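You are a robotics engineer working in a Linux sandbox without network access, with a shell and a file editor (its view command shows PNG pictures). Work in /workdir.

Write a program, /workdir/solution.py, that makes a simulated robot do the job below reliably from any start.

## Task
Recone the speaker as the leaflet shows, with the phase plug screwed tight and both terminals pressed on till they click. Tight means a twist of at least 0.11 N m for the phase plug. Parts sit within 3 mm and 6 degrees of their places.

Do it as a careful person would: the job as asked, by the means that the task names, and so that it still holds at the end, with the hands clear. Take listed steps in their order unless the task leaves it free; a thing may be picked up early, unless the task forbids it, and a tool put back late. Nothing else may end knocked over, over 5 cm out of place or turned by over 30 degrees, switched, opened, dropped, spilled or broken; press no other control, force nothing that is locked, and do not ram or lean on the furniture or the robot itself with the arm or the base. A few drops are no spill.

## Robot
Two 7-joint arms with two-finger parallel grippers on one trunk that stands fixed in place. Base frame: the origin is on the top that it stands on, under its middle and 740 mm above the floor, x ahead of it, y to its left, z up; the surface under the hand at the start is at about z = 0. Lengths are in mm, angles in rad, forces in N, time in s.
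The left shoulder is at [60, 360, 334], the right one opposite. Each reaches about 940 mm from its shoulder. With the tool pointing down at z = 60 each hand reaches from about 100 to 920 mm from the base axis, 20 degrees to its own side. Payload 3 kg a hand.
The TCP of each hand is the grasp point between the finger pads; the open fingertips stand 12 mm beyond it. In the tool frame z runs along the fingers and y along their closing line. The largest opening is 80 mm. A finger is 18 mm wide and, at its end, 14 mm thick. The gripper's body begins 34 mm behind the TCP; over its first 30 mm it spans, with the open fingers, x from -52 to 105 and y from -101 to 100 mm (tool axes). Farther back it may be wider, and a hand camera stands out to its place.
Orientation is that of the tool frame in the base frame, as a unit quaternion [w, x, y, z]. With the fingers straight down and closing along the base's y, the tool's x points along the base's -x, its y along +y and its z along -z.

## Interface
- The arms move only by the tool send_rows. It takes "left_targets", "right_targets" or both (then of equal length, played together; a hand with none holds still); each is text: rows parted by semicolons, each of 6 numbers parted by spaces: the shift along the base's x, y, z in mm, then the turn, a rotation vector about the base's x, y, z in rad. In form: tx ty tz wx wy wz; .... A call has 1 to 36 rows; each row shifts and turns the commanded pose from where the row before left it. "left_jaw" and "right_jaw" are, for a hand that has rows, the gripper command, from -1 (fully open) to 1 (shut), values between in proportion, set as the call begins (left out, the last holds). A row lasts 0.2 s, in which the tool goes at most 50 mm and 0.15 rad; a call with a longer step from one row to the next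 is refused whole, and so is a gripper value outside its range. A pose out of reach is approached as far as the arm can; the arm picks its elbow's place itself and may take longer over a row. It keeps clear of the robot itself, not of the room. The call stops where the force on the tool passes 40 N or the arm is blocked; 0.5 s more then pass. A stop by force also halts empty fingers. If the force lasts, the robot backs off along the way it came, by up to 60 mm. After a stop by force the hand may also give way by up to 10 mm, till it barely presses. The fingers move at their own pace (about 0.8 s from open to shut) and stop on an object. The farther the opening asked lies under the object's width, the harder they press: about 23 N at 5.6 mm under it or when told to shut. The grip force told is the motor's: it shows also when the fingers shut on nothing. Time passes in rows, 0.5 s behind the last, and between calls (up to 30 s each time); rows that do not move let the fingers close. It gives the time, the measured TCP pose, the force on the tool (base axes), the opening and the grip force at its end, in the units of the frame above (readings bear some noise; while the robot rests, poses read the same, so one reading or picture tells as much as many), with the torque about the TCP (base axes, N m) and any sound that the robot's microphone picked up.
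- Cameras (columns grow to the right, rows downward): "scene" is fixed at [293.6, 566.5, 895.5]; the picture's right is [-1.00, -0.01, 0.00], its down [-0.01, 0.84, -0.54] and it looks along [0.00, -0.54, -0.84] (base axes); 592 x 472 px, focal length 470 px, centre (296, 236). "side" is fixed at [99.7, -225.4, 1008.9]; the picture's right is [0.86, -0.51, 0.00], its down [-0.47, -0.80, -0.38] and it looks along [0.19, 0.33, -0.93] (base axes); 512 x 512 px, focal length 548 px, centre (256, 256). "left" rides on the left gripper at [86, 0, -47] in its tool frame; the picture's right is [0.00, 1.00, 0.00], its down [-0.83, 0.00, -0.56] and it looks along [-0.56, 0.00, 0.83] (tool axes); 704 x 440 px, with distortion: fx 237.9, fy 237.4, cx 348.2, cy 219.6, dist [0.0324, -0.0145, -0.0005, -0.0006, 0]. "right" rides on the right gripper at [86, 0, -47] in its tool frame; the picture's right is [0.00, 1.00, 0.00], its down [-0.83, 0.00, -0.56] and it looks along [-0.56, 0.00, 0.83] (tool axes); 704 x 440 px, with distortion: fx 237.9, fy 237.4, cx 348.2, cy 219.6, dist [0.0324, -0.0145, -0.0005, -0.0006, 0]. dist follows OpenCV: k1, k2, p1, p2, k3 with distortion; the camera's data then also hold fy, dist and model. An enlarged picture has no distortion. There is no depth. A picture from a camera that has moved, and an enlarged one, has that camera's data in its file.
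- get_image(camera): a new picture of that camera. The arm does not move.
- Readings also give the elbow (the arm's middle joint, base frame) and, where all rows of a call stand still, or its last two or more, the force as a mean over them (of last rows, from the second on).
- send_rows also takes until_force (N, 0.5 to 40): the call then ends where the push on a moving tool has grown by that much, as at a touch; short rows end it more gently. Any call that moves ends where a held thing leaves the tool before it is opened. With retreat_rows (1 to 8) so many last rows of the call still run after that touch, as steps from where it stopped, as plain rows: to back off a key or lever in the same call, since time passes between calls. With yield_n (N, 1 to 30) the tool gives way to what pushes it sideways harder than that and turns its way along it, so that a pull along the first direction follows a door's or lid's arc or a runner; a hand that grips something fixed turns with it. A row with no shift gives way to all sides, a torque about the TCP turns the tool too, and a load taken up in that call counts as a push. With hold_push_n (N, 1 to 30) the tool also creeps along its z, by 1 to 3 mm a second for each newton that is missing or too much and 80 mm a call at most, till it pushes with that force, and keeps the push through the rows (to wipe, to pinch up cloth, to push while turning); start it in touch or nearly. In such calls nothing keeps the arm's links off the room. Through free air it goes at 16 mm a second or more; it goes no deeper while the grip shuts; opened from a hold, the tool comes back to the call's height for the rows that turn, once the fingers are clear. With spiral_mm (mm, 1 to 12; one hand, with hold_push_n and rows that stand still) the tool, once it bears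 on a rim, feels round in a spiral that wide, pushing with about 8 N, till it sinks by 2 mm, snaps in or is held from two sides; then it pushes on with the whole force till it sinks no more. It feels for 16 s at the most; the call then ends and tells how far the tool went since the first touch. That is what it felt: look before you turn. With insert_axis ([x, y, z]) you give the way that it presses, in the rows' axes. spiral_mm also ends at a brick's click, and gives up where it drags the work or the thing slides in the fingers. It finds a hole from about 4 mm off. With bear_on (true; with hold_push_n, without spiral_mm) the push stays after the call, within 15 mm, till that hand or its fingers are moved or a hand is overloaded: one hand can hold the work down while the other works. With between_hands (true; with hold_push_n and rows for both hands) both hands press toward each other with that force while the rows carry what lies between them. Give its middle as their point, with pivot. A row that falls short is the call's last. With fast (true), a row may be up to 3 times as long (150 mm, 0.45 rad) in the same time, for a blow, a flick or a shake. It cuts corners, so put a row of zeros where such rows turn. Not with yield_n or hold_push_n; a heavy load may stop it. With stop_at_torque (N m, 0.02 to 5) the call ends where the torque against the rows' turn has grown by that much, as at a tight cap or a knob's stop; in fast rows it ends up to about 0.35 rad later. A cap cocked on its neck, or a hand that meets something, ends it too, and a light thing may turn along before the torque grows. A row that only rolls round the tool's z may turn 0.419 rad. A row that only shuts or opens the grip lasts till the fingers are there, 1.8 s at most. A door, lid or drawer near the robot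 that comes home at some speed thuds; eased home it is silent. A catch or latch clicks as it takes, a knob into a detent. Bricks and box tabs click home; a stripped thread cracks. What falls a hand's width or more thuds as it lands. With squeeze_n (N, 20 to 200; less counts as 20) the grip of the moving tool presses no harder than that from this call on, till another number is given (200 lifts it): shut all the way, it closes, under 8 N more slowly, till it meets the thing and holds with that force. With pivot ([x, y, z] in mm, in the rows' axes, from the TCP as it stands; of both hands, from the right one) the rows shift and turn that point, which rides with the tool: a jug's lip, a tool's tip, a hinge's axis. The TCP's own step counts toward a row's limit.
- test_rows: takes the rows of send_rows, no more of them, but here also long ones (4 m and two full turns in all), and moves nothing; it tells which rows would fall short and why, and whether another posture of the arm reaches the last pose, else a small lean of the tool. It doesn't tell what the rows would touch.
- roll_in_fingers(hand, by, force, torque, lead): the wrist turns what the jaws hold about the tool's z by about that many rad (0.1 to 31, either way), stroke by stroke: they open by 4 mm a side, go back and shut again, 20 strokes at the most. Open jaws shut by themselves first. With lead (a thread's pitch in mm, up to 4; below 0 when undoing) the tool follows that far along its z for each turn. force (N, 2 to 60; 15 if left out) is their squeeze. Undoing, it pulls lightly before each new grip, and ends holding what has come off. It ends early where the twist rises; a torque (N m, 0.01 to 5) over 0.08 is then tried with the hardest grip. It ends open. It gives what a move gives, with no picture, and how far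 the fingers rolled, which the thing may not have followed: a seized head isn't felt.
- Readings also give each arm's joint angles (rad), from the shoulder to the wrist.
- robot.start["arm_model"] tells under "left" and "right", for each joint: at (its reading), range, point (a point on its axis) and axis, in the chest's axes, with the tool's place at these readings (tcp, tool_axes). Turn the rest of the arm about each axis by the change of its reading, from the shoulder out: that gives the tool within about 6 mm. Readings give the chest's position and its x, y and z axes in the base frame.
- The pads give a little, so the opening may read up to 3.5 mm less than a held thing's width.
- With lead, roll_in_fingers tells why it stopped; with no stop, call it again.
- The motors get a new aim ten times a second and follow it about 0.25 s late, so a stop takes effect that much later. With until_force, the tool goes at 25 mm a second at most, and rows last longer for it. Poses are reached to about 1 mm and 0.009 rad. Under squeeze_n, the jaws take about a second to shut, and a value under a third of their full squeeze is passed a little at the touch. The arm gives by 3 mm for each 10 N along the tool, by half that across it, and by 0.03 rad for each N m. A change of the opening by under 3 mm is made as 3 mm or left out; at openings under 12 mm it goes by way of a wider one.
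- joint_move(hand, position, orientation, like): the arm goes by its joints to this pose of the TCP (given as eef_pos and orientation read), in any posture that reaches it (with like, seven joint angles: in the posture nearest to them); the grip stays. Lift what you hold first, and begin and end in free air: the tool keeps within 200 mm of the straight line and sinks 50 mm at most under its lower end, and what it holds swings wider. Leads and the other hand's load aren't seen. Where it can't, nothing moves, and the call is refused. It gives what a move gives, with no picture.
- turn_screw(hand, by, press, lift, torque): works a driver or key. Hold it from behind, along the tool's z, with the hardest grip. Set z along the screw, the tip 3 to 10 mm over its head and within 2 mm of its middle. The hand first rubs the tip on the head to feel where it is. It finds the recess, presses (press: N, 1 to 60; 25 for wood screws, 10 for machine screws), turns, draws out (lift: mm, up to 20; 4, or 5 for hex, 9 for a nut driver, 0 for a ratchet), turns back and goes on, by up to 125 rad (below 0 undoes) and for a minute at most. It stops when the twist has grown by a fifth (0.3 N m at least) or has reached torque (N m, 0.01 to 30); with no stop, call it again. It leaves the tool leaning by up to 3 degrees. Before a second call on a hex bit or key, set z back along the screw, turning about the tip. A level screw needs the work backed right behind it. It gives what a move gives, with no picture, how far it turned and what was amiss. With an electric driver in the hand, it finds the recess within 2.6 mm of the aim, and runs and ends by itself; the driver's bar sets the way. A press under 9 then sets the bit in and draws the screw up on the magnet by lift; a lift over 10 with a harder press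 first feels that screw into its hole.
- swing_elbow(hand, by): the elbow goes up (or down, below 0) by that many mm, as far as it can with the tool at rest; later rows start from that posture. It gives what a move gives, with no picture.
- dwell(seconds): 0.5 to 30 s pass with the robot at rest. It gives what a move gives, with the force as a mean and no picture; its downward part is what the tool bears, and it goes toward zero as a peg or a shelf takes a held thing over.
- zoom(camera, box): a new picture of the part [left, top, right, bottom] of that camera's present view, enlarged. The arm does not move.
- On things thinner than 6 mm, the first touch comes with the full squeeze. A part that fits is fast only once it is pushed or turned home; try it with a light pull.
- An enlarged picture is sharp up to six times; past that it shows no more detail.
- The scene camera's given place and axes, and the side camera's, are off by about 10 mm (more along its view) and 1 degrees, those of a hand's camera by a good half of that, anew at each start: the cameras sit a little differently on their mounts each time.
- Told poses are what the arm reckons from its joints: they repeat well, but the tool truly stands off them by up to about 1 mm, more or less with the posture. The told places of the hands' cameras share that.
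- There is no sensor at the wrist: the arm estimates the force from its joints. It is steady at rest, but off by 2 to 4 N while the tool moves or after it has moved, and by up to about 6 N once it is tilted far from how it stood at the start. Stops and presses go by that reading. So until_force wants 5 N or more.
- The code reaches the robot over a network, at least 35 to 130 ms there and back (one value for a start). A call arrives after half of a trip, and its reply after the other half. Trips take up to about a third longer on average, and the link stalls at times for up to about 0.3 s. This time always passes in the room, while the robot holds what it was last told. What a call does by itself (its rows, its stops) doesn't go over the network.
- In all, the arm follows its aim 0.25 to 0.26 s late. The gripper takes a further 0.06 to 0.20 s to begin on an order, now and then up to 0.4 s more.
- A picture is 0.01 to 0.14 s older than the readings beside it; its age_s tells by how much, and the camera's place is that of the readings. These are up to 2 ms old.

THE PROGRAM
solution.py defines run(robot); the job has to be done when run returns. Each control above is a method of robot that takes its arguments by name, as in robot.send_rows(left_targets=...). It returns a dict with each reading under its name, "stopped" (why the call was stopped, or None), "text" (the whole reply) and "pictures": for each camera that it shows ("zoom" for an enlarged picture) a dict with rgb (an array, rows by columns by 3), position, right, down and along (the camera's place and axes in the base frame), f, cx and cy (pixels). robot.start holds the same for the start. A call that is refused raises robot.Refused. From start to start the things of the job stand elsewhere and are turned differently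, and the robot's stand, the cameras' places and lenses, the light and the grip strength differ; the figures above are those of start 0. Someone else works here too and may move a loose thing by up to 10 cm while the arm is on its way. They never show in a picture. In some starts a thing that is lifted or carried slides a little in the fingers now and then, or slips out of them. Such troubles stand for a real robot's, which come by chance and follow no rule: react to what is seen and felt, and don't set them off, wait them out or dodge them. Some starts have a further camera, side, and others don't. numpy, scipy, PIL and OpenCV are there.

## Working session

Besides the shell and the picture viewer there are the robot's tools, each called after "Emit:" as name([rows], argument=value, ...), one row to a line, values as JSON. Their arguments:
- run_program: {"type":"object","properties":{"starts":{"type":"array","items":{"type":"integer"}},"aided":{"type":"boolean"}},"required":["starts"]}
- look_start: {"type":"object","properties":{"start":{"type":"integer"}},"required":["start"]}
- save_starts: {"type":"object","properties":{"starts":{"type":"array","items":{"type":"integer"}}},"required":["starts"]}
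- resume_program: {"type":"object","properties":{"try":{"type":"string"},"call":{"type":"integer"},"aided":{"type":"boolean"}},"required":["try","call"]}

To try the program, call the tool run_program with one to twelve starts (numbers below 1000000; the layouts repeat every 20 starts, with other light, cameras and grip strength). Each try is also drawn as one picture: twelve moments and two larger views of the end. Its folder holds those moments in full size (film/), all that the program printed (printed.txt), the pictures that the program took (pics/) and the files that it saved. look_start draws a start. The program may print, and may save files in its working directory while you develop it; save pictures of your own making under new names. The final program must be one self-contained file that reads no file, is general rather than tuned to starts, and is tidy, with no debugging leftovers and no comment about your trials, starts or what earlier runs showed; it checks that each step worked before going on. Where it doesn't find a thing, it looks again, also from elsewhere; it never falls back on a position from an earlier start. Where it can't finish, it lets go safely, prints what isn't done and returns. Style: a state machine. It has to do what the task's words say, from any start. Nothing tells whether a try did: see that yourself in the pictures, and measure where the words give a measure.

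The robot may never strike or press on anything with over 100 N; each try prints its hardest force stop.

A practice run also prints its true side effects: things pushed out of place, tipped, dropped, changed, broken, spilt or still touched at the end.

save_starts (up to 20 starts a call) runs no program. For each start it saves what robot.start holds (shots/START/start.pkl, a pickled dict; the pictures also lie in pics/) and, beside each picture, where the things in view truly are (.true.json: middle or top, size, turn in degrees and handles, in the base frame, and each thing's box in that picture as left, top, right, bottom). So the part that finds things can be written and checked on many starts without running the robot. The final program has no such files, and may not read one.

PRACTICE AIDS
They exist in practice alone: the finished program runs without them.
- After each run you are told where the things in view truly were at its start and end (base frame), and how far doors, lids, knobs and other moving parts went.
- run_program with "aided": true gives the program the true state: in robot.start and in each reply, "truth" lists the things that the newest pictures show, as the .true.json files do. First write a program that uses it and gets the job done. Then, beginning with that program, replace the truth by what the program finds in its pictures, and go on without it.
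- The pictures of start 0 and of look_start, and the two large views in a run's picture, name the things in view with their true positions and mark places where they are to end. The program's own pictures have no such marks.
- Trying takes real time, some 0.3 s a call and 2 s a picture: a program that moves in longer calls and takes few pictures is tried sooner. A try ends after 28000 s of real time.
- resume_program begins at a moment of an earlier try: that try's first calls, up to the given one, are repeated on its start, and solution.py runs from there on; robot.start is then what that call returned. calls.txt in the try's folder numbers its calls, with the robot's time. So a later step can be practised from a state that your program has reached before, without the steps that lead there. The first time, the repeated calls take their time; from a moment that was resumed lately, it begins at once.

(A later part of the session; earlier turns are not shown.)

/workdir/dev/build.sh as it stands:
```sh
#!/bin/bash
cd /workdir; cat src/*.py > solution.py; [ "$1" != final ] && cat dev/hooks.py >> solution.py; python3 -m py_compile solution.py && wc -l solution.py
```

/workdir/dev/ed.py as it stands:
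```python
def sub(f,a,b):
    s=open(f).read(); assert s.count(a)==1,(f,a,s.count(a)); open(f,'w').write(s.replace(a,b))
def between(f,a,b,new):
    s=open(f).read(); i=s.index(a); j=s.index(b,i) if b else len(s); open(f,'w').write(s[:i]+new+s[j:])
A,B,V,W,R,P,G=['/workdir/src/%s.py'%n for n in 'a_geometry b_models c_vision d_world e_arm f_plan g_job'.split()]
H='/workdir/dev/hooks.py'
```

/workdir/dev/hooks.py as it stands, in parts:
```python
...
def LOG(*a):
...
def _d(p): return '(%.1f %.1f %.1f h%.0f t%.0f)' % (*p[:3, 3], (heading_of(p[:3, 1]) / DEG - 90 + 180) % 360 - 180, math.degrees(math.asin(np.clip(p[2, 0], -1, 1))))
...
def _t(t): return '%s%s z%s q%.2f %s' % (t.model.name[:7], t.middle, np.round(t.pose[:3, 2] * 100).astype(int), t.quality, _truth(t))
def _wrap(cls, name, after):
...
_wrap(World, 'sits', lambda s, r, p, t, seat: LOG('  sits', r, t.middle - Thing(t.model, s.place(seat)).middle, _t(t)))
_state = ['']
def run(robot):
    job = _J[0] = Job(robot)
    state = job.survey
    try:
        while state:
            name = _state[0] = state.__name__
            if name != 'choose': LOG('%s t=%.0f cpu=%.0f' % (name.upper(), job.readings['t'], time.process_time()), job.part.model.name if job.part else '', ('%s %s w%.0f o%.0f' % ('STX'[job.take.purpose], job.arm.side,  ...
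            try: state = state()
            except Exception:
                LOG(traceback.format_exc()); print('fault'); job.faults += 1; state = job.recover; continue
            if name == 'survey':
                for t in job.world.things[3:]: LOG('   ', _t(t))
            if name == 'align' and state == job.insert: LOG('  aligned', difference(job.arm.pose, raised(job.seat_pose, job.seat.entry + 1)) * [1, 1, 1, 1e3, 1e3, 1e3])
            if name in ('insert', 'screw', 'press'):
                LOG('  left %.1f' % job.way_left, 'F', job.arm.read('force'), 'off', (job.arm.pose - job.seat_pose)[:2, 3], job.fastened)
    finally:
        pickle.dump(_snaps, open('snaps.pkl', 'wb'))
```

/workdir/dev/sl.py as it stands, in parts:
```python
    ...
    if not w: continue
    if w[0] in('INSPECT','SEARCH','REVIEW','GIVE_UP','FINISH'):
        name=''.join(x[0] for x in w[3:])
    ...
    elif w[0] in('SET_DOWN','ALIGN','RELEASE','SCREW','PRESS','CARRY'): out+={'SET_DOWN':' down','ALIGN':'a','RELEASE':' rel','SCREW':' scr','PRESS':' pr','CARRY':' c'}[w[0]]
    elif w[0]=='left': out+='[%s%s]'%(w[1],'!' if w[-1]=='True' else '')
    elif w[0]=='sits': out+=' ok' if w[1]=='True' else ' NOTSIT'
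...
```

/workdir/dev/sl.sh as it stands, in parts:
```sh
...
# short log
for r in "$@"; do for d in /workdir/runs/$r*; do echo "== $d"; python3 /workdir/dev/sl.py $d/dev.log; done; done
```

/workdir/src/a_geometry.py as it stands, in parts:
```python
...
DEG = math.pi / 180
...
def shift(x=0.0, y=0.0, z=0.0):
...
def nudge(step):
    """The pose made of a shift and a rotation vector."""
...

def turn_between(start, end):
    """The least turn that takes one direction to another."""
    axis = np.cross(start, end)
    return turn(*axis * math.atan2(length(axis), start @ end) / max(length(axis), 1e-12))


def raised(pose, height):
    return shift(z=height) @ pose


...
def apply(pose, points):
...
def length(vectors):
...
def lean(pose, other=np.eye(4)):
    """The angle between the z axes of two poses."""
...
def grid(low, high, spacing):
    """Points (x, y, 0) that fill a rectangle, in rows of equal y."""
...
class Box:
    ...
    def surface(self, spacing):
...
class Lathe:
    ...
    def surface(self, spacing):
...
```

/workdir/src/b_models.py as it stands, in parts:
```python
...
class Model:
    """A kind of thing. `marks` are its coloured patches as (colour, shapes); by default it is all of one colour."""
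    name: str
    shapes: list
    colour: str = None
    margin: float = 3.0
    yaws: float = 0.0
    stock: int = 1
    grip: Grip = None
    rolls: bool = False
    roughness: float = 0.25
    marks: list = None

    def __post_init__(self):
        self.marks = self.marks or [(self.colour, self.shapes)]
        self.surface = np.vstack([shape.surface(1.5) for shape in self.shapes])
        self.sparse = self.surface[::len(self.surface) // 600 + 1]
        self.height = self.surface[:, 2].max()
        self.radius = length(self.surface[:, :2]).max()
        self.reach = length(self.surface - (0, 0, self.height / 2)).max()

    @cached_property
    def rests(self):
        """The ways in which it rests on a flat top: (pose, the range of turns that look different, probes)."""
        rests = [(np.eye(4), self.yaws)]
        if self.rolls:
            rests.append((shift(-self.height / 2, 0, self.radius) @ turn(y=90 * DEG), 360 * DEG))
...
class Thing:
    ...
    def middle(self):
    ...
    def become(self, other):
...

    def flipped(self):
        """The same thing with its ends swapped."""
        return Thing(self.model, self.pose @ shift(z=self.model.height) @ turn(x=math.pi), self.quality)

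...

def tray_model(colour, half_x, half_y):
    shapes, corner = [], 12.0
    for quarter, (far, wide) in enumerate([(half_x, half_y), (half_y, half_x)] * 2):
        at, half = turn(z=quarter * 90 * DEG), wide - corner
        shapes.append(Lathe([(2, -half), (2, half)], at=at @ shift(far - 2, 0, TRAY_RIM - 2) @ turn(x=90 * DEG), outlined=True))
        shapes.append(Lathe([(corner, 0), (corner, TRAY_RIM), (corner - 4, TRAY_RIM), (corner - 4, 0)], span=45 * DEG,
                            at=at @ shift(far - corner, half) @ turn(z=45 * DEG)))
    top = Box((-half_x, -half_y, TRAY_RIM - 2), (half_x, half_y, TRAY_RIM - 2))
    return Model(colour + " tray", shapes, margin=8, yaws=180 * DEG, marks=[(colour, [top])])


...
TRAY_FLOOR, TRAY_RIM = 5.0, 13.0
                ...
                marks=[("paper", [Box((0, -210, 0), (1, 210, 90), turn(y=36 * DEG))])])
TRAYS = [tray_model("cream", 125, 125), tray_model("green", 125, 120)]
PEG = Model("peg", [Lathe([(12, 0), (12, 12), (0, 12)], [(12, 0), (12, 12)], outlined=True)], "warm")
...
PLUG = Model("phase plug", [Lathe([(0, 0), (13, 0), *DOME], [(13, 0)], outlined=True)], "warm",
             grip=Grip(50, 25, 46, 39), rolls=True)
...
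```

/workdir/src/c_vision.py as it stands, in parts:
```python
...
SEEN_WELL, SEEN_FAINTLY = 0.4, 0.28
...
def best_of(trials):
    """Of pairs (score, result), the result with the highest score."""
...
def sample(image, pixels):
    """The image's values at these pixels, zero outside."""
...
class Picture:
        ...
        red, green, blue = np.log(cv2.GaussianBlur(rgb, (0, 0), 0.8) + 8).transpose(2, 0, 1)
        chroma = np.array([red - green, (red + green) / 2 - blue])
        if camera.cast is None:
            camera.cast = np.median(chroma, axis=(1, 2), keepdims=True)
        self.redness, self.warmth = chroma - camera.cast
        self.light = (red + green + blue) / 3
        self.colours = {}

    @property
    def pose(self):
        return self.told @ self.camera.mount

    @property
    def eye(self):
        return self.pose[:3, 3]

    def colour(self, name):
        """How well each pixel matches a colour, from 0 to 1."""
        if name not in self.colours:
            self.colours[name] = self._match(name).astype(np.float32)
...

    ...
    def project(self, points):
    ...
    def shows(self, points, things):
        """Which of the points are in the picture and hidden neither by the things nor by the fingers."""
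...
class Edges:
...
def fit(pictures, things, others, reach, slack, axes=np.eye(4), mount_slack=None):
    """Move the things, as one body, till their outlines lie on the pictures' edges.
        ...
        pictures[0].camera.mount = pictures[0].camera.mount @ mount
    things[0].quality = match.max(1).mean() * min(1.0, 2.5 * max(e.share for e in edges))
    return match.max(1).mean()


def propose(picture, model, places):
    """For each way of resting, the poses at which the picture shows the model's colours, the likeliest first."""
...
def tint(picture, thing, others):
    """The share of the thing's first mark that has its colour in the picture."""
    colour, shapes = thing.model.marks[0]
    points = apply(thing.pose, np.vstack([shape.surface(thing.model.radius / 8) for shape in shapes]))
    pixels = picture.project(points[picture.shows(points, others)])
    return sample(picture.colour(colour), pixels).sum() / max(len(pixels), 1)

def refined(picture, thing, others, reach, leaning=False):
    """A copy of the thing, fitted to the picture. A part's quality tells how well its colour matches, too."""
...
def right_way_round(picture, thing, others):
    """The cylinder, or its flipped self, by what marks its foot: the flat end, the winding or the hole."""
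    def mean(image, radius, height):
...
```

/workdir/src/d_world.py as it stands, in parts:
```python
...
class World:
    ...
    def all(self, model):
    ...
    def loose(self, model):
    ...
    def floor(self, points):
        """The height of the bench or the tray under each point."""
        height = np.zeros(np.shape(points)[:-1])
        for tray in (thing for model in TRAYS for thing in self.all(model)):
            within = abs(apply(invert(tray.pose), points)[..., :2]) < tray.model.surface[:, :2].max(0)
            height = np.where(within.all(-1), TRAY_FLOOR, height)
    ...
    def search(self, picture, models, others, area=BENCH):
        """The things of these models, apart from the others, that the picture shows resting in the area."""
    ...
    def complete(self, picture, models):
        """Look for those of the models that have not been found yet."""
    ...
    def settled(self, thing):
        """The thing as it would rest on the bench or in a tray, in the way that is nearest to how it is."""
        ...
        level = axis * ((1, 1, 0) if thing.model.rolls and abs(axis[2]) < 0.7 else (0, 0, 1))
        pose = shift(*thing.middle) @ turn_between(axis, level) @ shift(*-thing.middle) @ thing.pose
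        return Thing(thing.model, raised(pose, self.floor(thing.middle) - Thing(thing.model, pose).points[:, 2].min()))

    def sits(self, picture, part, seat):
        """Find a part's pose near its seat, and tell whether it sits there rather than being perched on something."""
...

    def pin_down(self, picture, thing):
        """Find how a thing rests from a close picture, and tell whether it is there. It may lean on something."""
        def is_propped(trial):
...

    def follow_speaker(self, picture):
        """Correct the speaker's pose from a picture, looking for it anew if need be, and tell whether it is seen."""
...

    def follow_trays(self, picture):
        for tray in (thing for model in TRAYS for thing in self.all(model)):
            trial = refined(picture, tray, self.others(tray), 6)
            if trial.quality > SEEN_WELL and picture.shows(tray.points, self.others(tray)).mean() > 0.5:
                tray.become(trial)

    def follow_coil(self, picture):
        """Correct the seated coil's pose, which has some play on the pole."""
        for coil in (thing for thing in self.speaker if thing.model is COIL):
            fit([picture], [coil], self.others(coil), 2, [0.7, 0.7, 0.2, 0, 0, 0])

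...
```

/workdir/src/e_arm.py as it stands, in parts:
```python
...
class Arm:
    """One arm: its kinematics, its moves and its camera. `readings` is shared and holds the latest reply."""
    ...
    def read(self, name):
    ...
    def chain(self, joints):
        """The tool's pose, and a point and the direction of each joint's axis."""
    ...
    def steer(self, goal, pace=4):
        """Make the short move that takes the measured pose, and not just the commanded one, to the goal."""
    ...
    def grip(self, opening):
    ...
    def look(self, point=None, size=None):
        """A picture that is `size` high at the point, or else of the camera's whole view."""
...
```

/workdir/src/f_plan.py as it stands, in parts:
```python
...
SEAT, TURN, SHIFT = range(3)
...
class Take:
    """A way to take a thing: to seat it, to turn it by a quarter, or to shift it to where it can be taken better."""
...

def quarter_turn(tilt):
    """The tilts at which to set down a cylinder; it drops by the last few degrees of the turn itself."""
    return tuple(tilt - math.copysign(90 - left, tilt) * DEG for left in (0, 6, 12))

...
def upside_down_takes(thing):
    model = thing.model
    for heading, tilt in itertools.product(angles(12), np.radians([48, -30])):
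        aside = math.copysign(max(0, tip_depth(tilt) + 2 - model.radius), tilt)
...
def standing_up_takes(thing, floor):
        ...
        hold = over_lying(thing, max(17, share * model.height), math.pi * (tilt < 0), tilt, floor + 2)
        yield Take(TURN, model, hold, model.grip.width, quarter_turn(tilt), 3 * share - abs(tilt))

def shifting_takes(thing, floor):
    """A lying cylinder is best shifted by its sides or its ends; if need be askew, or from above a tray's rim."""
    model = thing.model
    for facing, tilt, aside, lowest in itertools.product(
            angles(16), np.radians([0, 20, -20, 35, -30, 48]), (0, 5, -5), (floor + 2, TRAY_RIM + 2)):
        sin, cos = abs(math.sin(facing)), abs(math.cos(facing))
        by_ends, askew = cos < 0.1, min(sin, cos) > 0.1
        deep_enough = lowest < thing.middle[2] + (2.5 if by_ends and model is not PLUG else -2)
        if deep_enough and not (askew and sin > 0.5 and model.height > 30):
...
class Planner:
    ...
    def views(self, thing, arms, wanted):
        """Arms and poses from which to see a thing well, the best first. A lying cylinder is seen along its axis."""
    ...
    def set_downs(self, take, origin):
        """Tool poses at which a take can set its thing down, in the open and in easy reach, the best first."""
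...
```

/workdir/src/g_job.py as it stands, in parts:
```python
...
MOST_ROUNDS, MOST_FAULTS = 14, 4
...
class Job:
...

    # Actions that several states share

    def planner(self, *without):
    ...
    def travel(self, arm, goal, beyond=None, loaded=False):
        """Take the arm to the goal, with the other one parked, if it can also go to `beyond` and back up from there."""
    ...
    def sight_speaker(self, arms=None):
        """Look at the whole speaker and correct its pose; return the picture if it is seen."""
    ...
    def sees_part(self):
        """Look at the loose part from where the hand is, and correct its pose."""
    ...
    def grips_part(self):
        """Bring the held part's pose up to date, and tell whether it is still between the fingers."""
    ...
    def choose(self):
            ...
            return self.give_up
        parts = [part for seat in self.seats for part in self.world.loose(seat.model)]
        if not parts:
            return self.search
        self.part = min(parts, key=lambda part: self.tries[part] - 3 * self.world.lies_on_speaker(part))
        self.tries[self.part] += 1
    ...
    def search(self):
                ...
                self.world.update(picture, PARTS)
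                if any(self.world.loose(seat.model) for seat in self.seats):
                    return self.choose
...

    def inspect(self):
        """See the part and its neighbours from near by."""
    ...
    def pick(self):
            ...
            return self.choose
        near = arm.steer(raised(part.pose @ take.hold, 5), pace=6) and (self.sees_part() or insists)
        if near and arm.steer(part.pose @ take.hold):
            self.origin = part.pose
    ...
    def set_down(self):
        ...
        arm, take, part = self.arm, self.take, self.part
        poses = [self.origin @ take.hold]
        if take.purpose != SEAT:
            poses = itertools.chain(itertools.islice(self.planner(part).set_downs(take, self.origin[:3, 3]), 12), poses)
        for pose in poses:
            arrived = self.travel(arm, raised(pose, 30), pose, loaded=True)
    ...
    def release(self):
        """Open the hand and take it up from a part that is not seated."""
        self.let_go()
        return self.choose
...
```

View /workdir/v/m.png

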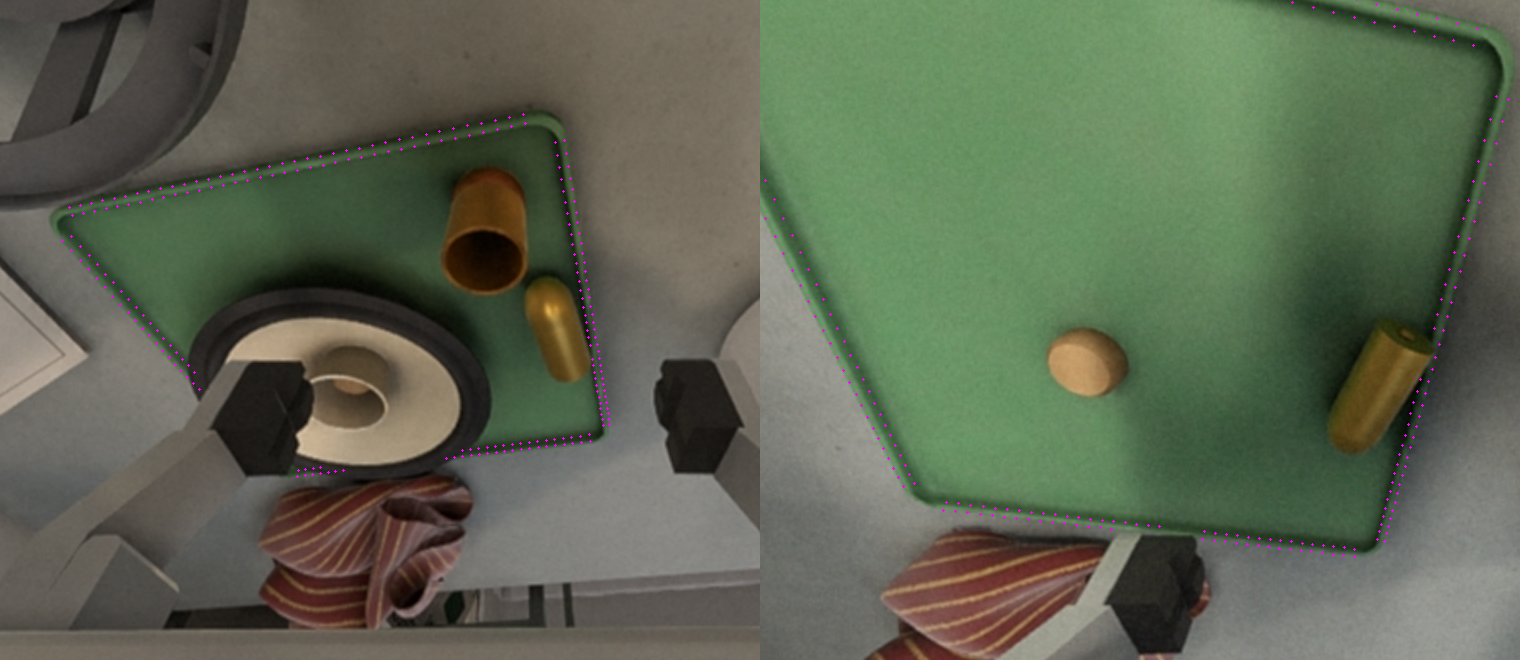

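```bash
cd /workdir; cat > /tmp/e.py <<'E'
exec(open('dev/ed.py').read())
sub(B,'''    """A kind of thing. `marks` are its coloured patches as (colour, shapes); by default it is all of one colour."""''',
'''    """A kind of thing. `marks` are its coloured patches as (colour, shapes); by default it is all of one colour.
    `contrast` is how clearly its edges show at best."""''')
sub(B,"    roughness: float = 0.25\n","    roughness: float = 0.25\n    contrast: float = 1.0\n")
sub(B,"def tray_model(colour, half_x, half_y):","def tray_model(colour, half_x, half_y, contrast):")
sub(B,"yaws=180 * DEG, marks=[(colour, [top])])","yaws=180 * DEG, contrast=contrast, marks=[(colour, [top])])")
sub(B,'tray_model("cream", 125, 125), tray_model("green", 125, 120)','tray_model("cream", 125, 125, 0.9), tray_model("green", 125, 120, 0.7)')
sub(V,"min(1.0, 2.5 * max(e.share for e in edges))\n","min(1.0, 2.5 * max(e.share for e in edges)) / things[0].model.contrast\n")
sub(B,'''    def flipped(self):''','''    def nudged(self, step):
        """The same thing, shifted and turned about its middle in base axes."""
        return Thing(self.model, shift(*self.middle) @ nudge(step) @ shift(*-self.middle) @ self.pose)

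    def flipped(self):''')
between(A,'def turn_between(start, end):','def raised(','''def rotation_between(start, end):
    """The rotation vector of the least turn that takes one direction to another."""
    axis = np.cross(start, end)
    return axis * math.atan2(length(axis), start @ end) / max(length(axis), 1e-12)


''')
between(W,"        pose = shift(*thing.middle) @ turn_between",'    def sits(','''        thing = thing.nudged([0, 0, 0, *rotation_between(axis, level)])
        return Thing(thing.model, raised(thing.pose, self.floor(thing.middle) - thing.points[:, 2].min()))

''')
between(W,"    def pin_down(",'    def follow_speaker(','''    def is_propped(self, thing):
        """Whether the thing leans or lies on something other than the bench or a tray."""
        rest = self.settled(thing)
        return lean(thing.pose, rest.pose) > 5 * DEG or thing.middle[2] > rest.middle[2] + 6

    def pin_down(self, picture, thing):
        """Find how a thing rests from a close picture, and tell whether it is there. It may lean on something."""
        others = self.others(thing)
        found = self.search(picture, [thing.model], others, (thing.middle - 40, thing.middle + 40))[:1]
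        leaning = [refined(picture, guess, others, 6, leaning=True) for guess in (thing, *found)]
        level = found + [refined(picture, self.settled(guess), others, 3) for guess in (thing, *leaning)]
        trials = [(t.quality, t) for t in level] + [(t.quality - (0.12 if self.is_propped(t) else 0.25), t) for t in leaning]
        trials = [(score, trial) for score, trial in trials if trial.quality > SEEN_WELL]
        if trials:
            thing.become(right_way_round(picture, best_of(trials), others) if thing.model.rolls else best_of(trials))
        return bool(trials)

    def hunt(self, pictures, model, spot):
        """Enter a part that several pictures show near a spot, at any height and leaning any way."""
        def is_new(thing):
            return all(length(thing.middle - other.middle) > 12 for other in self.all(model))

        guesses = []
        for picture, height in itertools.product(pictures, range(0, 110, 12)):
            for poses in propose(picture, model, grid(spot - 140, spot + 140, model.margin) + (0, 0, height)):
                guesses += filter(is_new, (Thing(model, pose) for pose in itertools.islice(poses, 3 + 2 * model.stock)))
        guesses = sorted(guesses, key=lambda guess: -coverage(pictures, guess))[:30]
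        guesses = sorted(filter(is_new, (on_its_colour(pictures, guess) for guess in guesses)), key=lambda guess: -coverage(pictures, guess))
        for guess in guesses[:12]:
            fit(pictures, [guess], self.things, 5, [4, 4, 4, 0.15, 0.15, 0.15])
            guess.quality = np.mean([refined(picture, guess, self.things, 2).quality for picture in pictures])
        self.things += sorted((t for t in guesses if t.quality > SEEN_WELL and is_new(t)), key=lambda t: -t.quality)[:1]

''')
between(W,"    def follow_trays(",'    def follow_coil(','''    def follow_trays(self, picture):
        """Correct the poses of the trays that the picture shows. They are nearly square, so both ways round are tried."""
        self.complete(picture, TRAYS)
        for tray in self.trays:
            trials = (refined(picture, tray.nudged([0, 0, 0, 0, 0, way]), self.others(tray), 6) for way in (0, 90 * DEG))
            best = max(trials, key=lambda trial: trial.quality)
            if best.quality > SEEN_WELL and picture.shows(tray.points, self.others(tray)).mean() > 0.5:
                tray.become(best)

''')
sub(W,"        for tray in (thing for model in TRAYS for thing in self.all(model)):\n","        for tray in self.trays:\n")
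sub(W,'''    @property
    def speaker(self):''','''    @property
    def trays(self):
        return [thing for thing in self.things if thing.model in TRAYS]

    @property
    def speaker(self):''')
sub(V,'''def refined(picture''','''def coverage(pictures, thing):
    """How much of the thing's first mark lies on its colour in the pictures, hidden or not."""
    colour, points = thing.model.marks[0][0], apply(thing.pose, thing.model.marked)
    return np.mean([sample(picture.colour(colour), picture.project(points)).mean() for picture in pictures])


def on_its_colour(pictures, thing):
    """A copy of the thing, moved step by step to where the pictures have most of it on its colour."""
    steps = np.vstack([np.eye(6), -np.eye(6)]) / np.repeat([1, thing.model.reach], 3)
    for size in (10, 6, 6, 6, 3, 3, 3, 3, 1.5, 1.5, 1.5):
        thing = max([thing, *map(thing.nudged, size * steps)], key=lambda trial: coverage(pictures, trial))
    return thing


def refined(picture''')
between(V,'''    colour, shapes = thing.model.marks[0]\n''','''    pixels = picture.project(points[picture.shows''','''    colour, points = thing.model.marks[0][0], apply(thing.pose, thing.model.marked)
''')
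sub(B,"        self.reach = length(self.surface - (0, 0, self.height / 2)).max()\n","""        self.reach = length(self.surface - (0, 0, self.height / 2)).max()

    @cached_property
    def marked(self):
        \"\"\"Points all over the first mark.\"\"\"
        return np.vstack([shape.surface(self.radius / 8) for shape in self.marks[0][1]])
""")
# plan
sub(P,'''def quarter_turn(tilt):
    """The tilts at which to set down a cylinder; it drops by the last few degrees of the turn itself."""
    return tuple(tilt - math.copysign(90 - left, tilt) * DEG for left in (0, 6, 12))''','''def quarter_turn(tilt, quarter=90 * DEG):
    """The tilts at which to set down a cylinder; it drops by the last few degrees of the turn itself."""
    return tuple(tilt - math.copysign(quarter - left * DEG, tilt) for left in (0, 6, 12))''')
sub(P,"yield Take(TURN, model, hold, model.grip.width, quarter_turn(tilt), 3 * share - abs(tilt))",
      "yield Take(TURN, model, hold, model.grip.width, quarter_turn(tilt, lean(thing.pose)), 3 * share - abs(tilt))")
sub(P,"by its sides or its ends; if need be askew, or from above a tray's rim.","by its sides or its ends; if need be askew, or higher up, as over a tray's rim.")
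sub(P,"    model = thing.model\n    for facing, tilt, aside, lowest in","    model, axis = thing.model, thing.middle[2]\n    for facing, tilt, aside, lowest in")
sub(P,"(0, 5, -5), (floor + 2, TRAY_RIM + 2)):","(0, 5, -5), (floor + 2, axis - 2.7, axis + 2.3)):")
sub(P,"deep_enough = lowest < thing.middle[2] + (2.5 if by_ends and model is not PLUG else -2)","deep_enough = lowest < axis or by_ends and model is not PLUG")
# job
sub(G,'''    # Actions that several states share
''','''    @property
    def missing(self):
        """The models of which the present step needs more than have been found."""
        needed = Counter(seat.model for seat in self.seats)
        return [model for model in needed if len(self.world.loose(model)) < needed[model]]

    # Actions that several states share
''')
sub(G,'''        parts = [part for seat in self.seats for part in self.world.loose(seat.model)]
        if not parts:
            return self.search
''','''        if self.missing:
            return self.search
        parts = [part for seat in self.seats for part in self.world.loose(seat.model)]
''')
between(G,"                if any(self.world.loose(seat.model) for seat in self.seats):","    def inspect(",'''                if not self.missing:
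                    return self.choose
        return self.hunt

    def hunt(self):
        """Look from three sides for a missing part that has fallen onto the speaker or onto something else."""
        self.sight_speaker()
        for target in [self.world.speaker[0], *(Thing(PEG, shift(*part.middle[:2])) for part in [self.part] if part)]:
            pictures = []
            for arm, pose in self.planner().views(target, self.arms, 270):
                eye = (pose @ arm.eye)[:3, 3]
                if len(pictures) < 3 and all(length(eye - p.eye) > 150 for p in pictures) and self.travel(arm, pose):
                    pictures.append(arm.look(target.middle, 340))
            for model in self.missing:
                self.world.hunt(pictures, model, target.middle)
            if not self.missing:
                return self.choose
        self.rounds += MOST_ROUNDS // 3
        return self.choose

''')
sub(G,'''        near = arm.steer(raised(part.pose @ take.hold, 5), pace=6) and (self.sees_part() or insists)
''','''        looks_level = (part.pose @ take.hold)[2, 0] < -0.2
        near = arm.steer(raised(part.pose @ take.hold, 5), pace=6) and (looks_level or self.sees_part() or insists)
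''')
sub(G,'''        poses = [self.origin @ take.hold]
        if take.purpose != SEAT:
            poses = itertools.chain(itertools.islice(self.planner(part).set_downs(take, self.origin[:3, 3]), 12), poses)
        for pose in poses:''','''        free = itertools.islice(self.planner(part).set_downs(take, self.origin[:3, 3]), 12)
        for pose in itertools.chain(free, [self.origin @ take.hold]):''')
sub(G,'''        """Open the hand and take it up from a part that is not seated."""
''','''        """Open the hand and take it up from a part that is not seated. If the part has got away, it is missing."""
        if self.first_hold is not None and not self.grips_part():
            self.world.things.remove(self.part)
''')
s=open(H).read()
s=s.replace("_state = ['']\n",'''_state = ['']
_wrap(World, 'hunt', lambda s, r, pics, model, spot: LOG('  hunted', [_t(t) for t in s.loose(model)]))
DROP = {}
_rng = [None]; _dropped = Counter()
_move = Arm.move
def _dropping(self, *poses, **k):
    j = _J[0]
    if _state[0] in ('carry', 'set_down') and j.take and self is j.arm and len(poses) > 3 and abs(self.read('opening') - j.take.width) < 3.5:
        name = j.part.model.name
        if _rng[0] is None: _rng[0] = np.random.default_rng(int(abs(self.pose[:3, 3].sum()) * 10))
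        if _dropped[name] < (2 if name == 'gasket' else 1) and _rng[0].random() < DROP.get(name, 0) * (1 if _state[0] == 'carry' else 0.3):
            _dropped[name] += 1
            far = _rng[0].uniform(10, 130) if _state[0] == 'carry' else _rng[0].uniform(0, 300)
            n = max(1, sum(length((p - poses[-1])[:3, 3]) > far for p in poses))
            _move(self, *poses[:n], **k)
            self.grip(min(80, j.take.width + 12)); self.grip(0)
            LOG('  DROPPED', name, _d(self.pose))
            return False
    return _move(self, *poses, **k)
Arm.move = _dropping
''')
open(H,'w').write(s)
s=open('dev/sl.py').read()
s=s.replace("('INSPECT','SEARCH',","('INSPECT','HUNT','SEARCH',").replace("    elif w[0]=='left':","    elif w[0]=='DROPPED': out+=' DROP'\n    elif w[0]=='left':")
open('dev/sl.py','w').write(s)
E
python3 /tmp/e.py; sed -i "s/^DROP = .*/DROP = {'gasket': 0.5, 'voice coil': 0.15, 'spider': 0.3, 'cone': 0.2, 'phase plug': 0.5, 'red terminal': 0.6, 'black terminal': 0.5}/" dev/hooks.py; dev/build.sh; python3 dev/p_off.py "[12]"
```

```text
1865 solution.py
12 0 7s pha Xr(245 319 h160 t-0) r6 | pha Tr(293 268 h150 t-24) r6 | bla Tl(164 -151 h163 t42) r6 | red Xl(119 -90 h-8 t0) r6 | red Tl(316 -144 h-60 t-24) r6
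12 1 5s pha Xr(245 319 h160 t0) r6 | pha Tr(287 270 h0 t-24) r6 | bla Tl(178 -155 h-17 t42) r3 | red Tl(126 -91 h-8 t42) r6
```

```bash
cd /workdir; cat > /tmp/e.py <<'E'
exec(open('dev/ed.py').read())
sub(W,'''    @property
    def trays(self):''','''    def forget(self, thing):
        self.things = self.others(thing)

    @property
    def trays(self):''')
s=open(G).read().replace("world.things.remove(","world.forget("); open(G,'w').write(s)
E
python3 /tmp/e.py; dev/build.sh
```

```text
1868 solution.py
```

Emit:
run_program(starts=[300,301,303,304,305,307,308,310], aided=true)

```text
start 300: the program ran to its end; ended at 617 s after 371 calls; force stops 0; side effects: none; picture: runs/029_start300/film.png
truly, at the start (base frame, mm): voice coil middle [250.0, 218.0, 30.0], turned -88.0 degrees; yellow spider middle [423.0, -151.0, 11.0], turned -100.0 degrees; paper cone middle [354.0, 321.0, 20.0], turned -88.0 degrees; cork gasket middle [430.0, -271.0, 11.0], turned -100.0 degrees; cork gasket middle [377.0, -261.0, 11.0], turned -100.0 degrees; cork gasket middle [323.0, -252.0, 11.0], turned -100.0 degrees; cork gasket middle [270.0, -242.0, 11.0], turned -100.0 degrees; phase plug middle [228.0, 295.0, 18.0], turned -82.0 degrees; red terminal middle [102.0, -102.0, 8.0], turned -92.0 degrees; black terminal middle [277.0, -111.0, 13.0], turned 54.0 degrees; recone leaflet middle [610.0, 75.0, 133.0], turned -90.0 degrees; cream parts tray middle [353.0, -202.0, 7.0], turned -100.0 degrees; green parts tray middle [333.0, 302.0, 9.0], turned -88.0 degrees; speaker basket middle [340.0, 65.0, 43.0], turned -90.0 degrees; red grille cloth middle [436.0, 557.0, 21.0], its own corners [[453.0, 646.0, 1.0], [517.0, 549.0, 1.0], [337.0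, 503.0, 1.0], [368.0, 551.0, 37.0]], 23% lying open
truly, at the end (base frame, mm): voice coil middle [356.0, 65.0, 37.0], turned -111.0 degrees; yellow spider middle [356.0, 66.0, 50.0], turned -80.0 degrees; paper cone middle [356.0, 65.0, 71.0], turned -88.0 degrees; cork gasket middle [430.0, -271.0, 11.0], turned -100.0 degrees; cork gasket middle [432.0, -2.0, 59.0], turned -23.0 degrees; cork gasket middle [393.0, -47.0, 16.0], turned -95.0 degrees; cork gasket middle [270.0, -242.0, 11.0], turned -100.0 degrees; phase plug middle [226.0, 295.0, 18.0], turned -174.0 degrees; red terminal middle [102.0, -102.0, 8.0], turned -92.0 degrees; black terminal middle [277.0, -111.0, 13.0], turned 54.0 degrees; red grille cloth middle [436.0, 557.0, 21.0], its own corners [[453.0, 646.0, 1.0], [517.0, 549.0, 1.0], [337.0, 503.0, 1.0], [368.0, 551.0, 37.0]], 23% lying open; cream parts tray middle [353.0, -202.0, 7.0], turned -100.0 degrees; green parts tray middle [333.0, 302.0, 9.0], turned -88.0 degrees
Not done: gasket, gasket, gasket, gasket, phase plug, black terminal, red terminal

start 301: the program ran to its end; ended at 967 s after 668 calls; force stops 0; side effects: none; picture: runs/029_start301/film.png
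truly, at the start (base frame, mm): voice coil middle [260.0, 228.0, 30.0], turned -90.0 degrees; yellow spider middle [414.0, -123.0, 11.0], turned -90.0 degrees; paper cone middle [367.0, 328.0, 20.0], turned -90.0 degrees; cork gasket middle [442.0, -239.0, 11.0], turned -90.0 degrees; cork gasket middle [388.0, -240.0, 11.0], turned -90.0 degrees; cork gasket middle [334.0, -240.0, 11.0], turned -90.0 degrees; cork gasket middle [280.0, -240.0, 11.0], turned -90.0 degrees; phase plug middle [246.0, 360.0, 18.0], turned 76.0 degrees; red terminal middle [241.0, -145.0, 13.0], turned 179.0 degrees; black terminal middle [169.0, -210.0, 8.0], turned 104.0 degrees; recone leaflet middle [607.0, 15.0, 133.0], turned -92.0 degrees; cream parts tray middle [354.0, -186.0, 7.0], turned -90.0 degrees; speaker basket middle [340.0, 65.0, 43.0], turned -90.0 degrees; green parts tray middle [345.0, 310.0, 9.0], turned -90.0 degrees
truly, at the end (base frame, mm): voice coil middle [358.0, 65.0, 37.0], turned -104.0 degrees; yellow spider middle [357.0, 65.0, 50.0], turned -100.0 degrees; paper cone middle [359.0, 65.0, 71.0], turned -99.0 degrees; cork gasket middle [407.0, -178.0, 20.0], turned -163.0 degrees; cork gasket middle [400.0, -47.0, 16.0], turned -117.0 degrees; cork gasket middle [419.0, 3.0, 81.0], turned -46.0 degrees; cork gasket middle [431.0, 68.0, 88.0], turned -88.0 degrees; phase plug middle [249.0, 360.0, 18.0], turned -13.0 degrees; red terminal middle [241.0, -145.0, 13.0], turned 179.0 degrees; black terminal middle [169.0, -210.0, 8.0], turned 104.0 degrees; red grille cloth middle [436.0, 557.0, 21.0], its own corners [[453.0, 646.0, 1.0], [517.0, 550.0, 1.0], [337.0, 503.0, 1.0], [367.0, 551.0, 37.0]], 23% lying open; green parts tray middle [345.0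, 310.0, 9.0], turned -90.0 degrees; cream parts tray middle [354.0, -186.0, 7.0], turned -90.0 degrees
Not done: gasket, gasket, gasket, phase plug, black terminal, red terminal

start 303: the program ran to its end; ended at 781 s after 518 calls; force stops 0; side effects: none; picture: runs/029_start303/film.png
truly, at the start (base frame, mm): voice coil middle [259.0, 222.0, 30.0], turned -90.0 degrees; yellow spider middle [405.0, -128.0, 11.0], turned -90.0 degrees; paper cone middle [380.0, 262.0, 20.0], turned 4.0 degrees; cork gasket middle [433.0, -244.0, 11.0], turned -90.0 degrees; cork gasket middle [379.0, -244.0, 11.0], turned -90.0 degrees; cork gasket middle [325.0, -244.0, 11.0], turned -90.0 degrees; cork gasket middle [271.0, -244.0, 11.0], turned -90.0 degrees; phase plug middle [252.0, 347.0, 18.0], turned 66.0 degrees; red terminal middle [184.0, -174.0, 8.0], turned -106.0 degrees; black terminal middle [261.0, -155.0, 13.0], turned -113.0 degrees; recone leaflet middle [611.0, 77.0, 133.0], turned -89.0 degrees; cream parts tray middle [345.0, -190.0, 7.0], turned -90.0 degrees; speaker basket middle [340.0, 65.0, 43.0], turned -90.0 degrees; green parts tray middle [344.0, 304.0, 9.0], turned -90.0 degrees
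truly, at the end (base frame, mm): voice coil middle [358.0, 65.0, 37.0], turned -110.0 degrees; yellow spider middle [358.0, 66.0, 50.0], turned -81.0 degrees; paper cone middle [358.0, 64.0, 71.0], turned -5.0 degrees; cork gasket middle [384.0, -87.0, 15.0], turned -158.0 degrees; cork gasket middle [430.0, 64.0, 88.0], turned -90.0 degrees; cork gasket middle [359.0, 38.0, 82.0], turned -20.0 degrees; cork gasket middle [356.0, 136.0, 88.0], turned 0.0 degrees; phase plug middle [248.0, 348.0, 18.0], turned 158.0 degrees; red terminal middle [184.0, -174.0, 8.0], turned -106.0 degrees; black terminal middle [261.0, -155.0, 13.0], turned -113.0 degrees; red grille cloth middle [436.0, 557.0, 21.0], its own corners [[453.0, 646.0, 1.0], [517.0, 550.0, 1.0], [337.0, 503.0, 1.0], [367.0, 551.0, 37.0]], 23% lying open; green parts tray middle [344.0, 304.0, 9.0], turned -90.0 degrees; cream parts tray middle [345.0, -190.0, 7.0], turned -90.0 degrees; recone leaflet middle [611.0, 77.0, 133.0], turned -89.0 degrees
Not done: gasket, gasket, phase plug, black terminal, red terminal

start 304: the program ran to its end; ended at 1124 s after 693 calls; force stops 0; side effects: none; picture: runs/029_start304/film.png
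truly, at the start (base frame, mm): voice coil middle [260.0, 228.0, 30.0], turned -90.0 degrees; yellow spider middle [407.0, -120.0, 11.0], turned -91.0 degrees; paper cone middle [367.0, 328.0, 20.0], turned -90.0 degrees; cork gasket middle [434.0, -237.0, 11.0], turned -91.0 degrees; cork gasket middle [380.0, -236.0, 11.0], turned -91.0 degrees; cork gasket middle [326.0, -236.0, 11.0], turned -91.0 degrees; cork gasket middle [273.0, -234.0, 11.0], turned 89.0 degrees; phase plug middle [259.0, 370.0, 18.0], turned -49.0 degrees; red terminal middle [125.0, -106.0, 8.0], turned 109.0 degrees; black terminal middle [113.0, -144.0, 8.0], turned 13.0 degrees; recone leaflet middle [601.0, 53.0, 133.0], turned -87.0 degrees; cream parts tray middle [347.0, -182.0, 7.0], turned -91.0 degrees; green parts tray middle [345.0, 310.0, 9.0], turned -90.0 degrees; speaker basket middle [340.0, 65.0, 43.0], turned -90.0 degrees; red grille cloth middle [436.0, 557.0, 21.0], its own corners [[453.0, 646.0, 1.0], [517.0, 549.0, 1.0], [337.0, 503.0, 1.0], [368.0, 551.0, 37.0]], 23% lying open
truly, at the end (base frame, mm): voice coil middle [357.0, 65.0, 37.0], turned -109.0 degrees; yellow spider middle [357.0, 65.0, 50.0], turned -100.0 degrees; paper cone middle [357.0, 65.0, 71.0], turned -90.0 degrees; cork gasket middle [286.0, 65.0, 88.0], turned 91.0 degrees; cork gasket middle [429.0, 65.0, 88.0], turned -90.0 degrees; cork gasket middle [357.0, 137.0, 88.0], turned 0.0 degrees; cork gasket middle [358.0, -7.0, 88.0], turned -179.0 degrees; phase plug middle [357.0, 65.0, 82.0], turned 53.0 degrees; red terminal middle [246.0, 45.0, 44.0], turned -30.0 degrees; black terminal middle [246.0, 85.0, 44.0], turned -126.0 degrees; red grille cloth middle [436.0, 557.0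, 21.0], its own corners [[453.0, 646.0, 1.0], [517.0, 549.0, 1.0], [337.0, 503.0, 1.0], [368.0, 551.0, 37.0]], 23% lying open; green parts tray middle [345.0, 310.0, 9.0], turned -90.0 degrees; cream parts tray middle [347.0, -182.0, 7.0], turned -91.0 degrees

start 305: the program ran to its end; ended at 675 s after 445 calls; force stops 0; side effects: none; picture: runs/029_start305/film.png
truly, at the start (base frame, mm): voice coil middle [260.0, 228.0, 30.0], turned -90.0 degrees; yellow spider middle [421.0, -133.0, 11.0], turned -91.0 degrees; paper cone middle [367.0, 328.0, 20.0], turned -90.0 degrees; cork gasket middle [447.0, -249.0, 11.0], turned -91.0 degrees; cork gasket middle [393.0, -248.0, 11.0], turned -91.0 degrees; cork gasket middle [339.0, -247.0, 11.0], turned -91.0 degrees; cork gasket middle [285.0, -246.0, 11.0], turned -91.0 degrees; phase plug middle [266.0, 335.0, 18.0], turned 29.0 degrees; red terminal middle [252.0, -163.0, 13.0], turned 75.0 degrees; black terminal middle [175.0, -133.0, 8.0], turned 67.0 degrees; recone leaflet middle [610.0, 75.0, 133.0], turned -90.0 degrees; cream parts tray middle [360.0, -194.0, 7.0], turned -91.0 degrees; green parts tray middle [345.0, 310.0, 9.0], turned -90.0 degrees; red grille cloth middle [436.0, 557.0, 21.0], its own corners [[453.0, 646.0, 1.0], [517.0, 549.0, 1.0], [337.0, 503.0, 1.0], [368.0, 551.0, 37.0]], 23% lying open; speaker basket middle [340.0, 65.0, 43.0], turned -90.0 degrees
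truly, at the end (base frame, mm): voice coil middle [357.0, 65.0, 37.0], turned -109.0 degrees; yellow spider middle [357.0, 65.0, 50.0], turned -71.0 degrees; paper cone middle [356.0, 65.0, 71.0], turned -100.0 degrees; cork gasket middle [355.0, -9.0, 88.0], turned 178.0 degrees; cork gasket middle [428.0, 65.0, 88.0], turned -90.0 degrees; cork gasket middle [354.0, 100.0, 85.0], turned -11.0 degrees; cork gasket middle [343.0, -33.0, 6.0], turned 147.0 degrees; phase plug middle [264.0, 334.0, 18.0], turned 29.0 degrees; red terminal middle [252.0, -163.0, 13.0], turned 75.0 degrees; black terminal middle [175.0, -133.0, 8.0], turned 67.0 degrees; red grille cloth middle [436.0, 557.0, 21.0], its own corners [[453.0, 646.0, 1.0], [517.0, 549.0, 1.0], [337.0, 503.0, 1.0], [368.0, 551.0, 37.0]], 23% lying open; green parts tray middle [345.0, 310.0, 9.0], turned -90.0 degrees; cream parts tray middle [360.0, -194.0, 7.0], turned -91.0 degrees
Not done: gasket, gasket, phase plug, black terminal, red terminal

start 307: the program ran to its end; ended at 1779 s after 1115 calls; force stops 0; side effects: none; picture: runs/029_start307/film.png
truly, at the start (base frame, mm): voice coil middle [260.0, 228.0, 30.0], turned -90.0 degrees; yellow spider middle [429.0, -126.0, 11.0], turned -94.0 degrees; paper cone middle [367.0, 328.0, 20.0], turned -90.0 degrees; cork gasket middle [449.0, -244.0, 11.0], turned -94.0 degrees; cork gasket middle [395.0, -240.0, 11.0], turned -94.0 degrees; cork gasket middle [341.0, -236.0, 11.0], turned -94.0 degrees; cork gasket middle [287.0, -233.0, 11.0], turned -94.0 degrees; phase plug middle [253.0, 298.0, 36.0], turned -90.0 degrees; red terminal middle [132.0, -152.0, 8.0], turned 78.0 degrees; black terminal middle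 [170.0, -210.0, 8.0], turned -131.0 degrees; recone leaflet middle [610.0, 75.0, 133.0], turned -90.0 degrees; green parts tray middle [345.0, 310.0, 9.0], turned -90.0 degrees; speaker basket middle [340.0, 65.0, 43.0], turned -90.0 degrees; cream parts tray middle [365.0, -184.0, 7.0], turned -94.0 degrees; red grille cloth middle [436.0, 557.0, 21.0], its own corners [[453.0, 646.0, 1.0], [517.0, 549.0, 1.0], [337.0, 503.0, 1.0], [368.0, 551.0, 37.0]], 23% lying open
truly, at the end (base frame, mm): voice coil middle [357.0, 66.0, 37.0], turned -112.0 degrees; yellow spider middle [357.0, 66.0, 50.0], turned -83.0 degrees; paper cone middle [357.0, 66.0, 71.0], turned -89.0 degrees; cork gasket middle [285.0, 65.0, 88.0], turned -89.0 degrees; cork gasket middle [395.0, 51.0, 85.0], turned -67.0 degrees; cork gasket middle [431.0, 66.0, 88.0], turned -89.0 degrees; cork gasket middle [356.0, 139.0, 88.0], turned 1.0 degrees; phase plug middle [253.0, 298.0, 36.0], turned -90.0 degrees; red terminal middle [132.0, -152.0, 8.0], turned 78.0 degrees; black terminal middle [170.0, -210.0, 8.0], turned -131.0 degrees; red grille cloth middle [436.0, 557.0, 21.0], its own corners [[453.0, 646.0, 1.0], [517.0, 549.0, 1.0], [337.0, 503.0, 1.0], [368.0, 551.0, 37.0]], 23% lying open; green parts tray middle [345.0, 310.0, 9.0], turned -90.0 degrees; cream parts tray middle [365.0, -184.0, 7.0], turned -94.0 degrees
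Not done: gasket, phase plug, black terminal, red terminal

start 308: the program ran to its end; ended at 1826 s after 1191 calls; force stops 0; side effects: none; picture: runs/029_start308/film.png
truly, at the start (base frame, mm): voice coil middle [260.0, 228.0, 30.0], turned -90.0 degrees; yellow spider middle [418.0, -136.0, 11.0], turned -97.0 degrees; paper cone middle [367.0, 328.0, 20.0], turned -90.0 degrees; cork gasket middle [432.0, -255.0, 11.0], turned -97.0 degrees; cork gasket middle [378.0, -248.0, 11.0], turned -97.0 degrees; cork gasket middle [325.0, -242.0, 11.0], turned -97.0 degrees; cork gasket middle [271.0, -235.0, 11.0], turned -97.0 degrees; phase plug middle [239.0, 337.0, 18.0], turned -96.0 degrees; red terminal middle [159.0, -181.0, 8.0], turned -75.0 degrees; black terminal middle [267.0, -135.0, 13.0], turned 26.0 degrees; recone leaflet middle [610.0, 75.0, 133.0], turned -90.0 degrees; cream parts tray middle [351.0, -191.0, 7.0], turned -97.0 degrees; speaker basket middle [340.0, 65.0, 43.0], turned -90.0 degrees; green parts tray middle [345.0, 310.0, 9.0], turned -90.0 degrees
truly, at the end (base frame, mm): voice coil middle [357.0, 65.0, 37.0], turned -104.0 degrees; yellow spider middle [357.0, 65.0, 50.0], turned -77.0 degrees; paper cone middle [356.0, 64.0, 71.0], turned -104.0 degrees; cork gasket middle [355.0, -8.0, 87.0], turned 179.0 degrees; cork gasket middle [429.0, 64.0, 87.0], turned -90.0 degrees; cork gasket middle [283.0, 64.0, 87.0], turned 91.0 degrees; cork gasket middle [356.0, 139.0, 89.0], turned 1.0 degrees; phase plug middle [331.0, 114.0, 93.0], turned 19.0 degrees; red terminal middle [159.0, -181.0, 8.0], turned -75.0 degrees; black terminal middle [267.0, -135.0, 13.0], turned 26.0 degrees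; red grille cloth middle [436.0, 557.0, 21.0], its own corners [[453.0, 646.0, 1.0], [517.0, 549.0, 1.0], [337.0, 503.0, 1.0], [368.0, 551.0, 37.0]], 23% lying open; green parts tray middle [345.0, 310.0, 9.0], turned -90.0 degrees; cream parts tray middle [351.0, -191.0, 7.0], turned -97.0 degrees
Not done: phase plug, black terminal, red terminal

start 310: the program ran to its end; ended at 452 s after 341 calls; force stops 0; side effects: none; picture: runs/029_start310/film.png
truly, at the start (base frame, mm): voice coil middle [260.0, 228.0, 30.0], turned -90.0 degrees; yellow spider middle [405.0, -128.0, 11.0], turned -90.0 degrees; paper cone middle [367.0, 328.0, 20.0], turned -90.0 degrees; cork gasket middle [433.0, -244.0, 11.0], turned -90.0 degrees; cork gasket middle [379.0, -244.0, 11.0], turned -90.0 degrees; cork gasket middle [325.0, -244.0, 11.0], turned -90.0 degrees; cork gasket middle [271.0, -244.0, 11.0], turned -90.0 degrees; phase plug middle [253.0, 298.0, 36.0], turned -90.0 degrees; red terminal middle [148.0, -116.0, 8.0], turned -63.0 degrees; black terminal middle [199.0, -105.0, 8.0], turned 144.0 degrees; recone leaflet middle [599.0, 73.0, 133.0], turned -89.0 degrees; cream parts tray middle [345.0, -190.0, 7.0], turned -90.0 degrees; speaker basket middle [340.0, 65.0, 43.0], turned -90.0 degrees; green parts tray middle [345.0, 310.0, 9.0], turned -90.0 degrees
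truly, at the end (base frame, mm): voice coil middle [357.0, 64.0, 37.0], turned -112.0 degrees; yellow spider middle [358.0, 65.0, 50.0], turned -81.0 degrees; paper cone middle [357.0, 65.0, 71.0], turned -90.0 degrees; cork gasket middle [429.0, 66.0, 88.0], turned -90.0 degrees; cork gasket middle [372.0, -35.0, 6.0], turned 171.0 degrees; cork gasket middle [357.0, -7.0, 88.0], turned -180.0 degrees; cork gasket middle [357.0, 136.0, 88.0], turned 0.0 degrees; phase plug middle [253.0, 298.0, 36.0], turned -90.0 degrees; red terminal middle [148.0, -116.0, 8.0], turned -63.0 degrees; black terminal middle [199.0, -105.0, 8.0], turned 144.0 degrees; red grille cloth middle [436.0, 557.0, 21.0], its own corners [[453.0, 646.0, 1.0], [517.0, 549.0, 1.0], [337.0, 503.0, 1.0], [368.0, 551.0, 37.0]], 23% lying open; green parts tray middle [345.0, 310.0, 9.0], turned -90.0 degrees; cream parts tray middle [345.0, -190.0, 7.0], turned -90.0 degrees
Not done: gasket, phase plug, black terminal, red terminal
```

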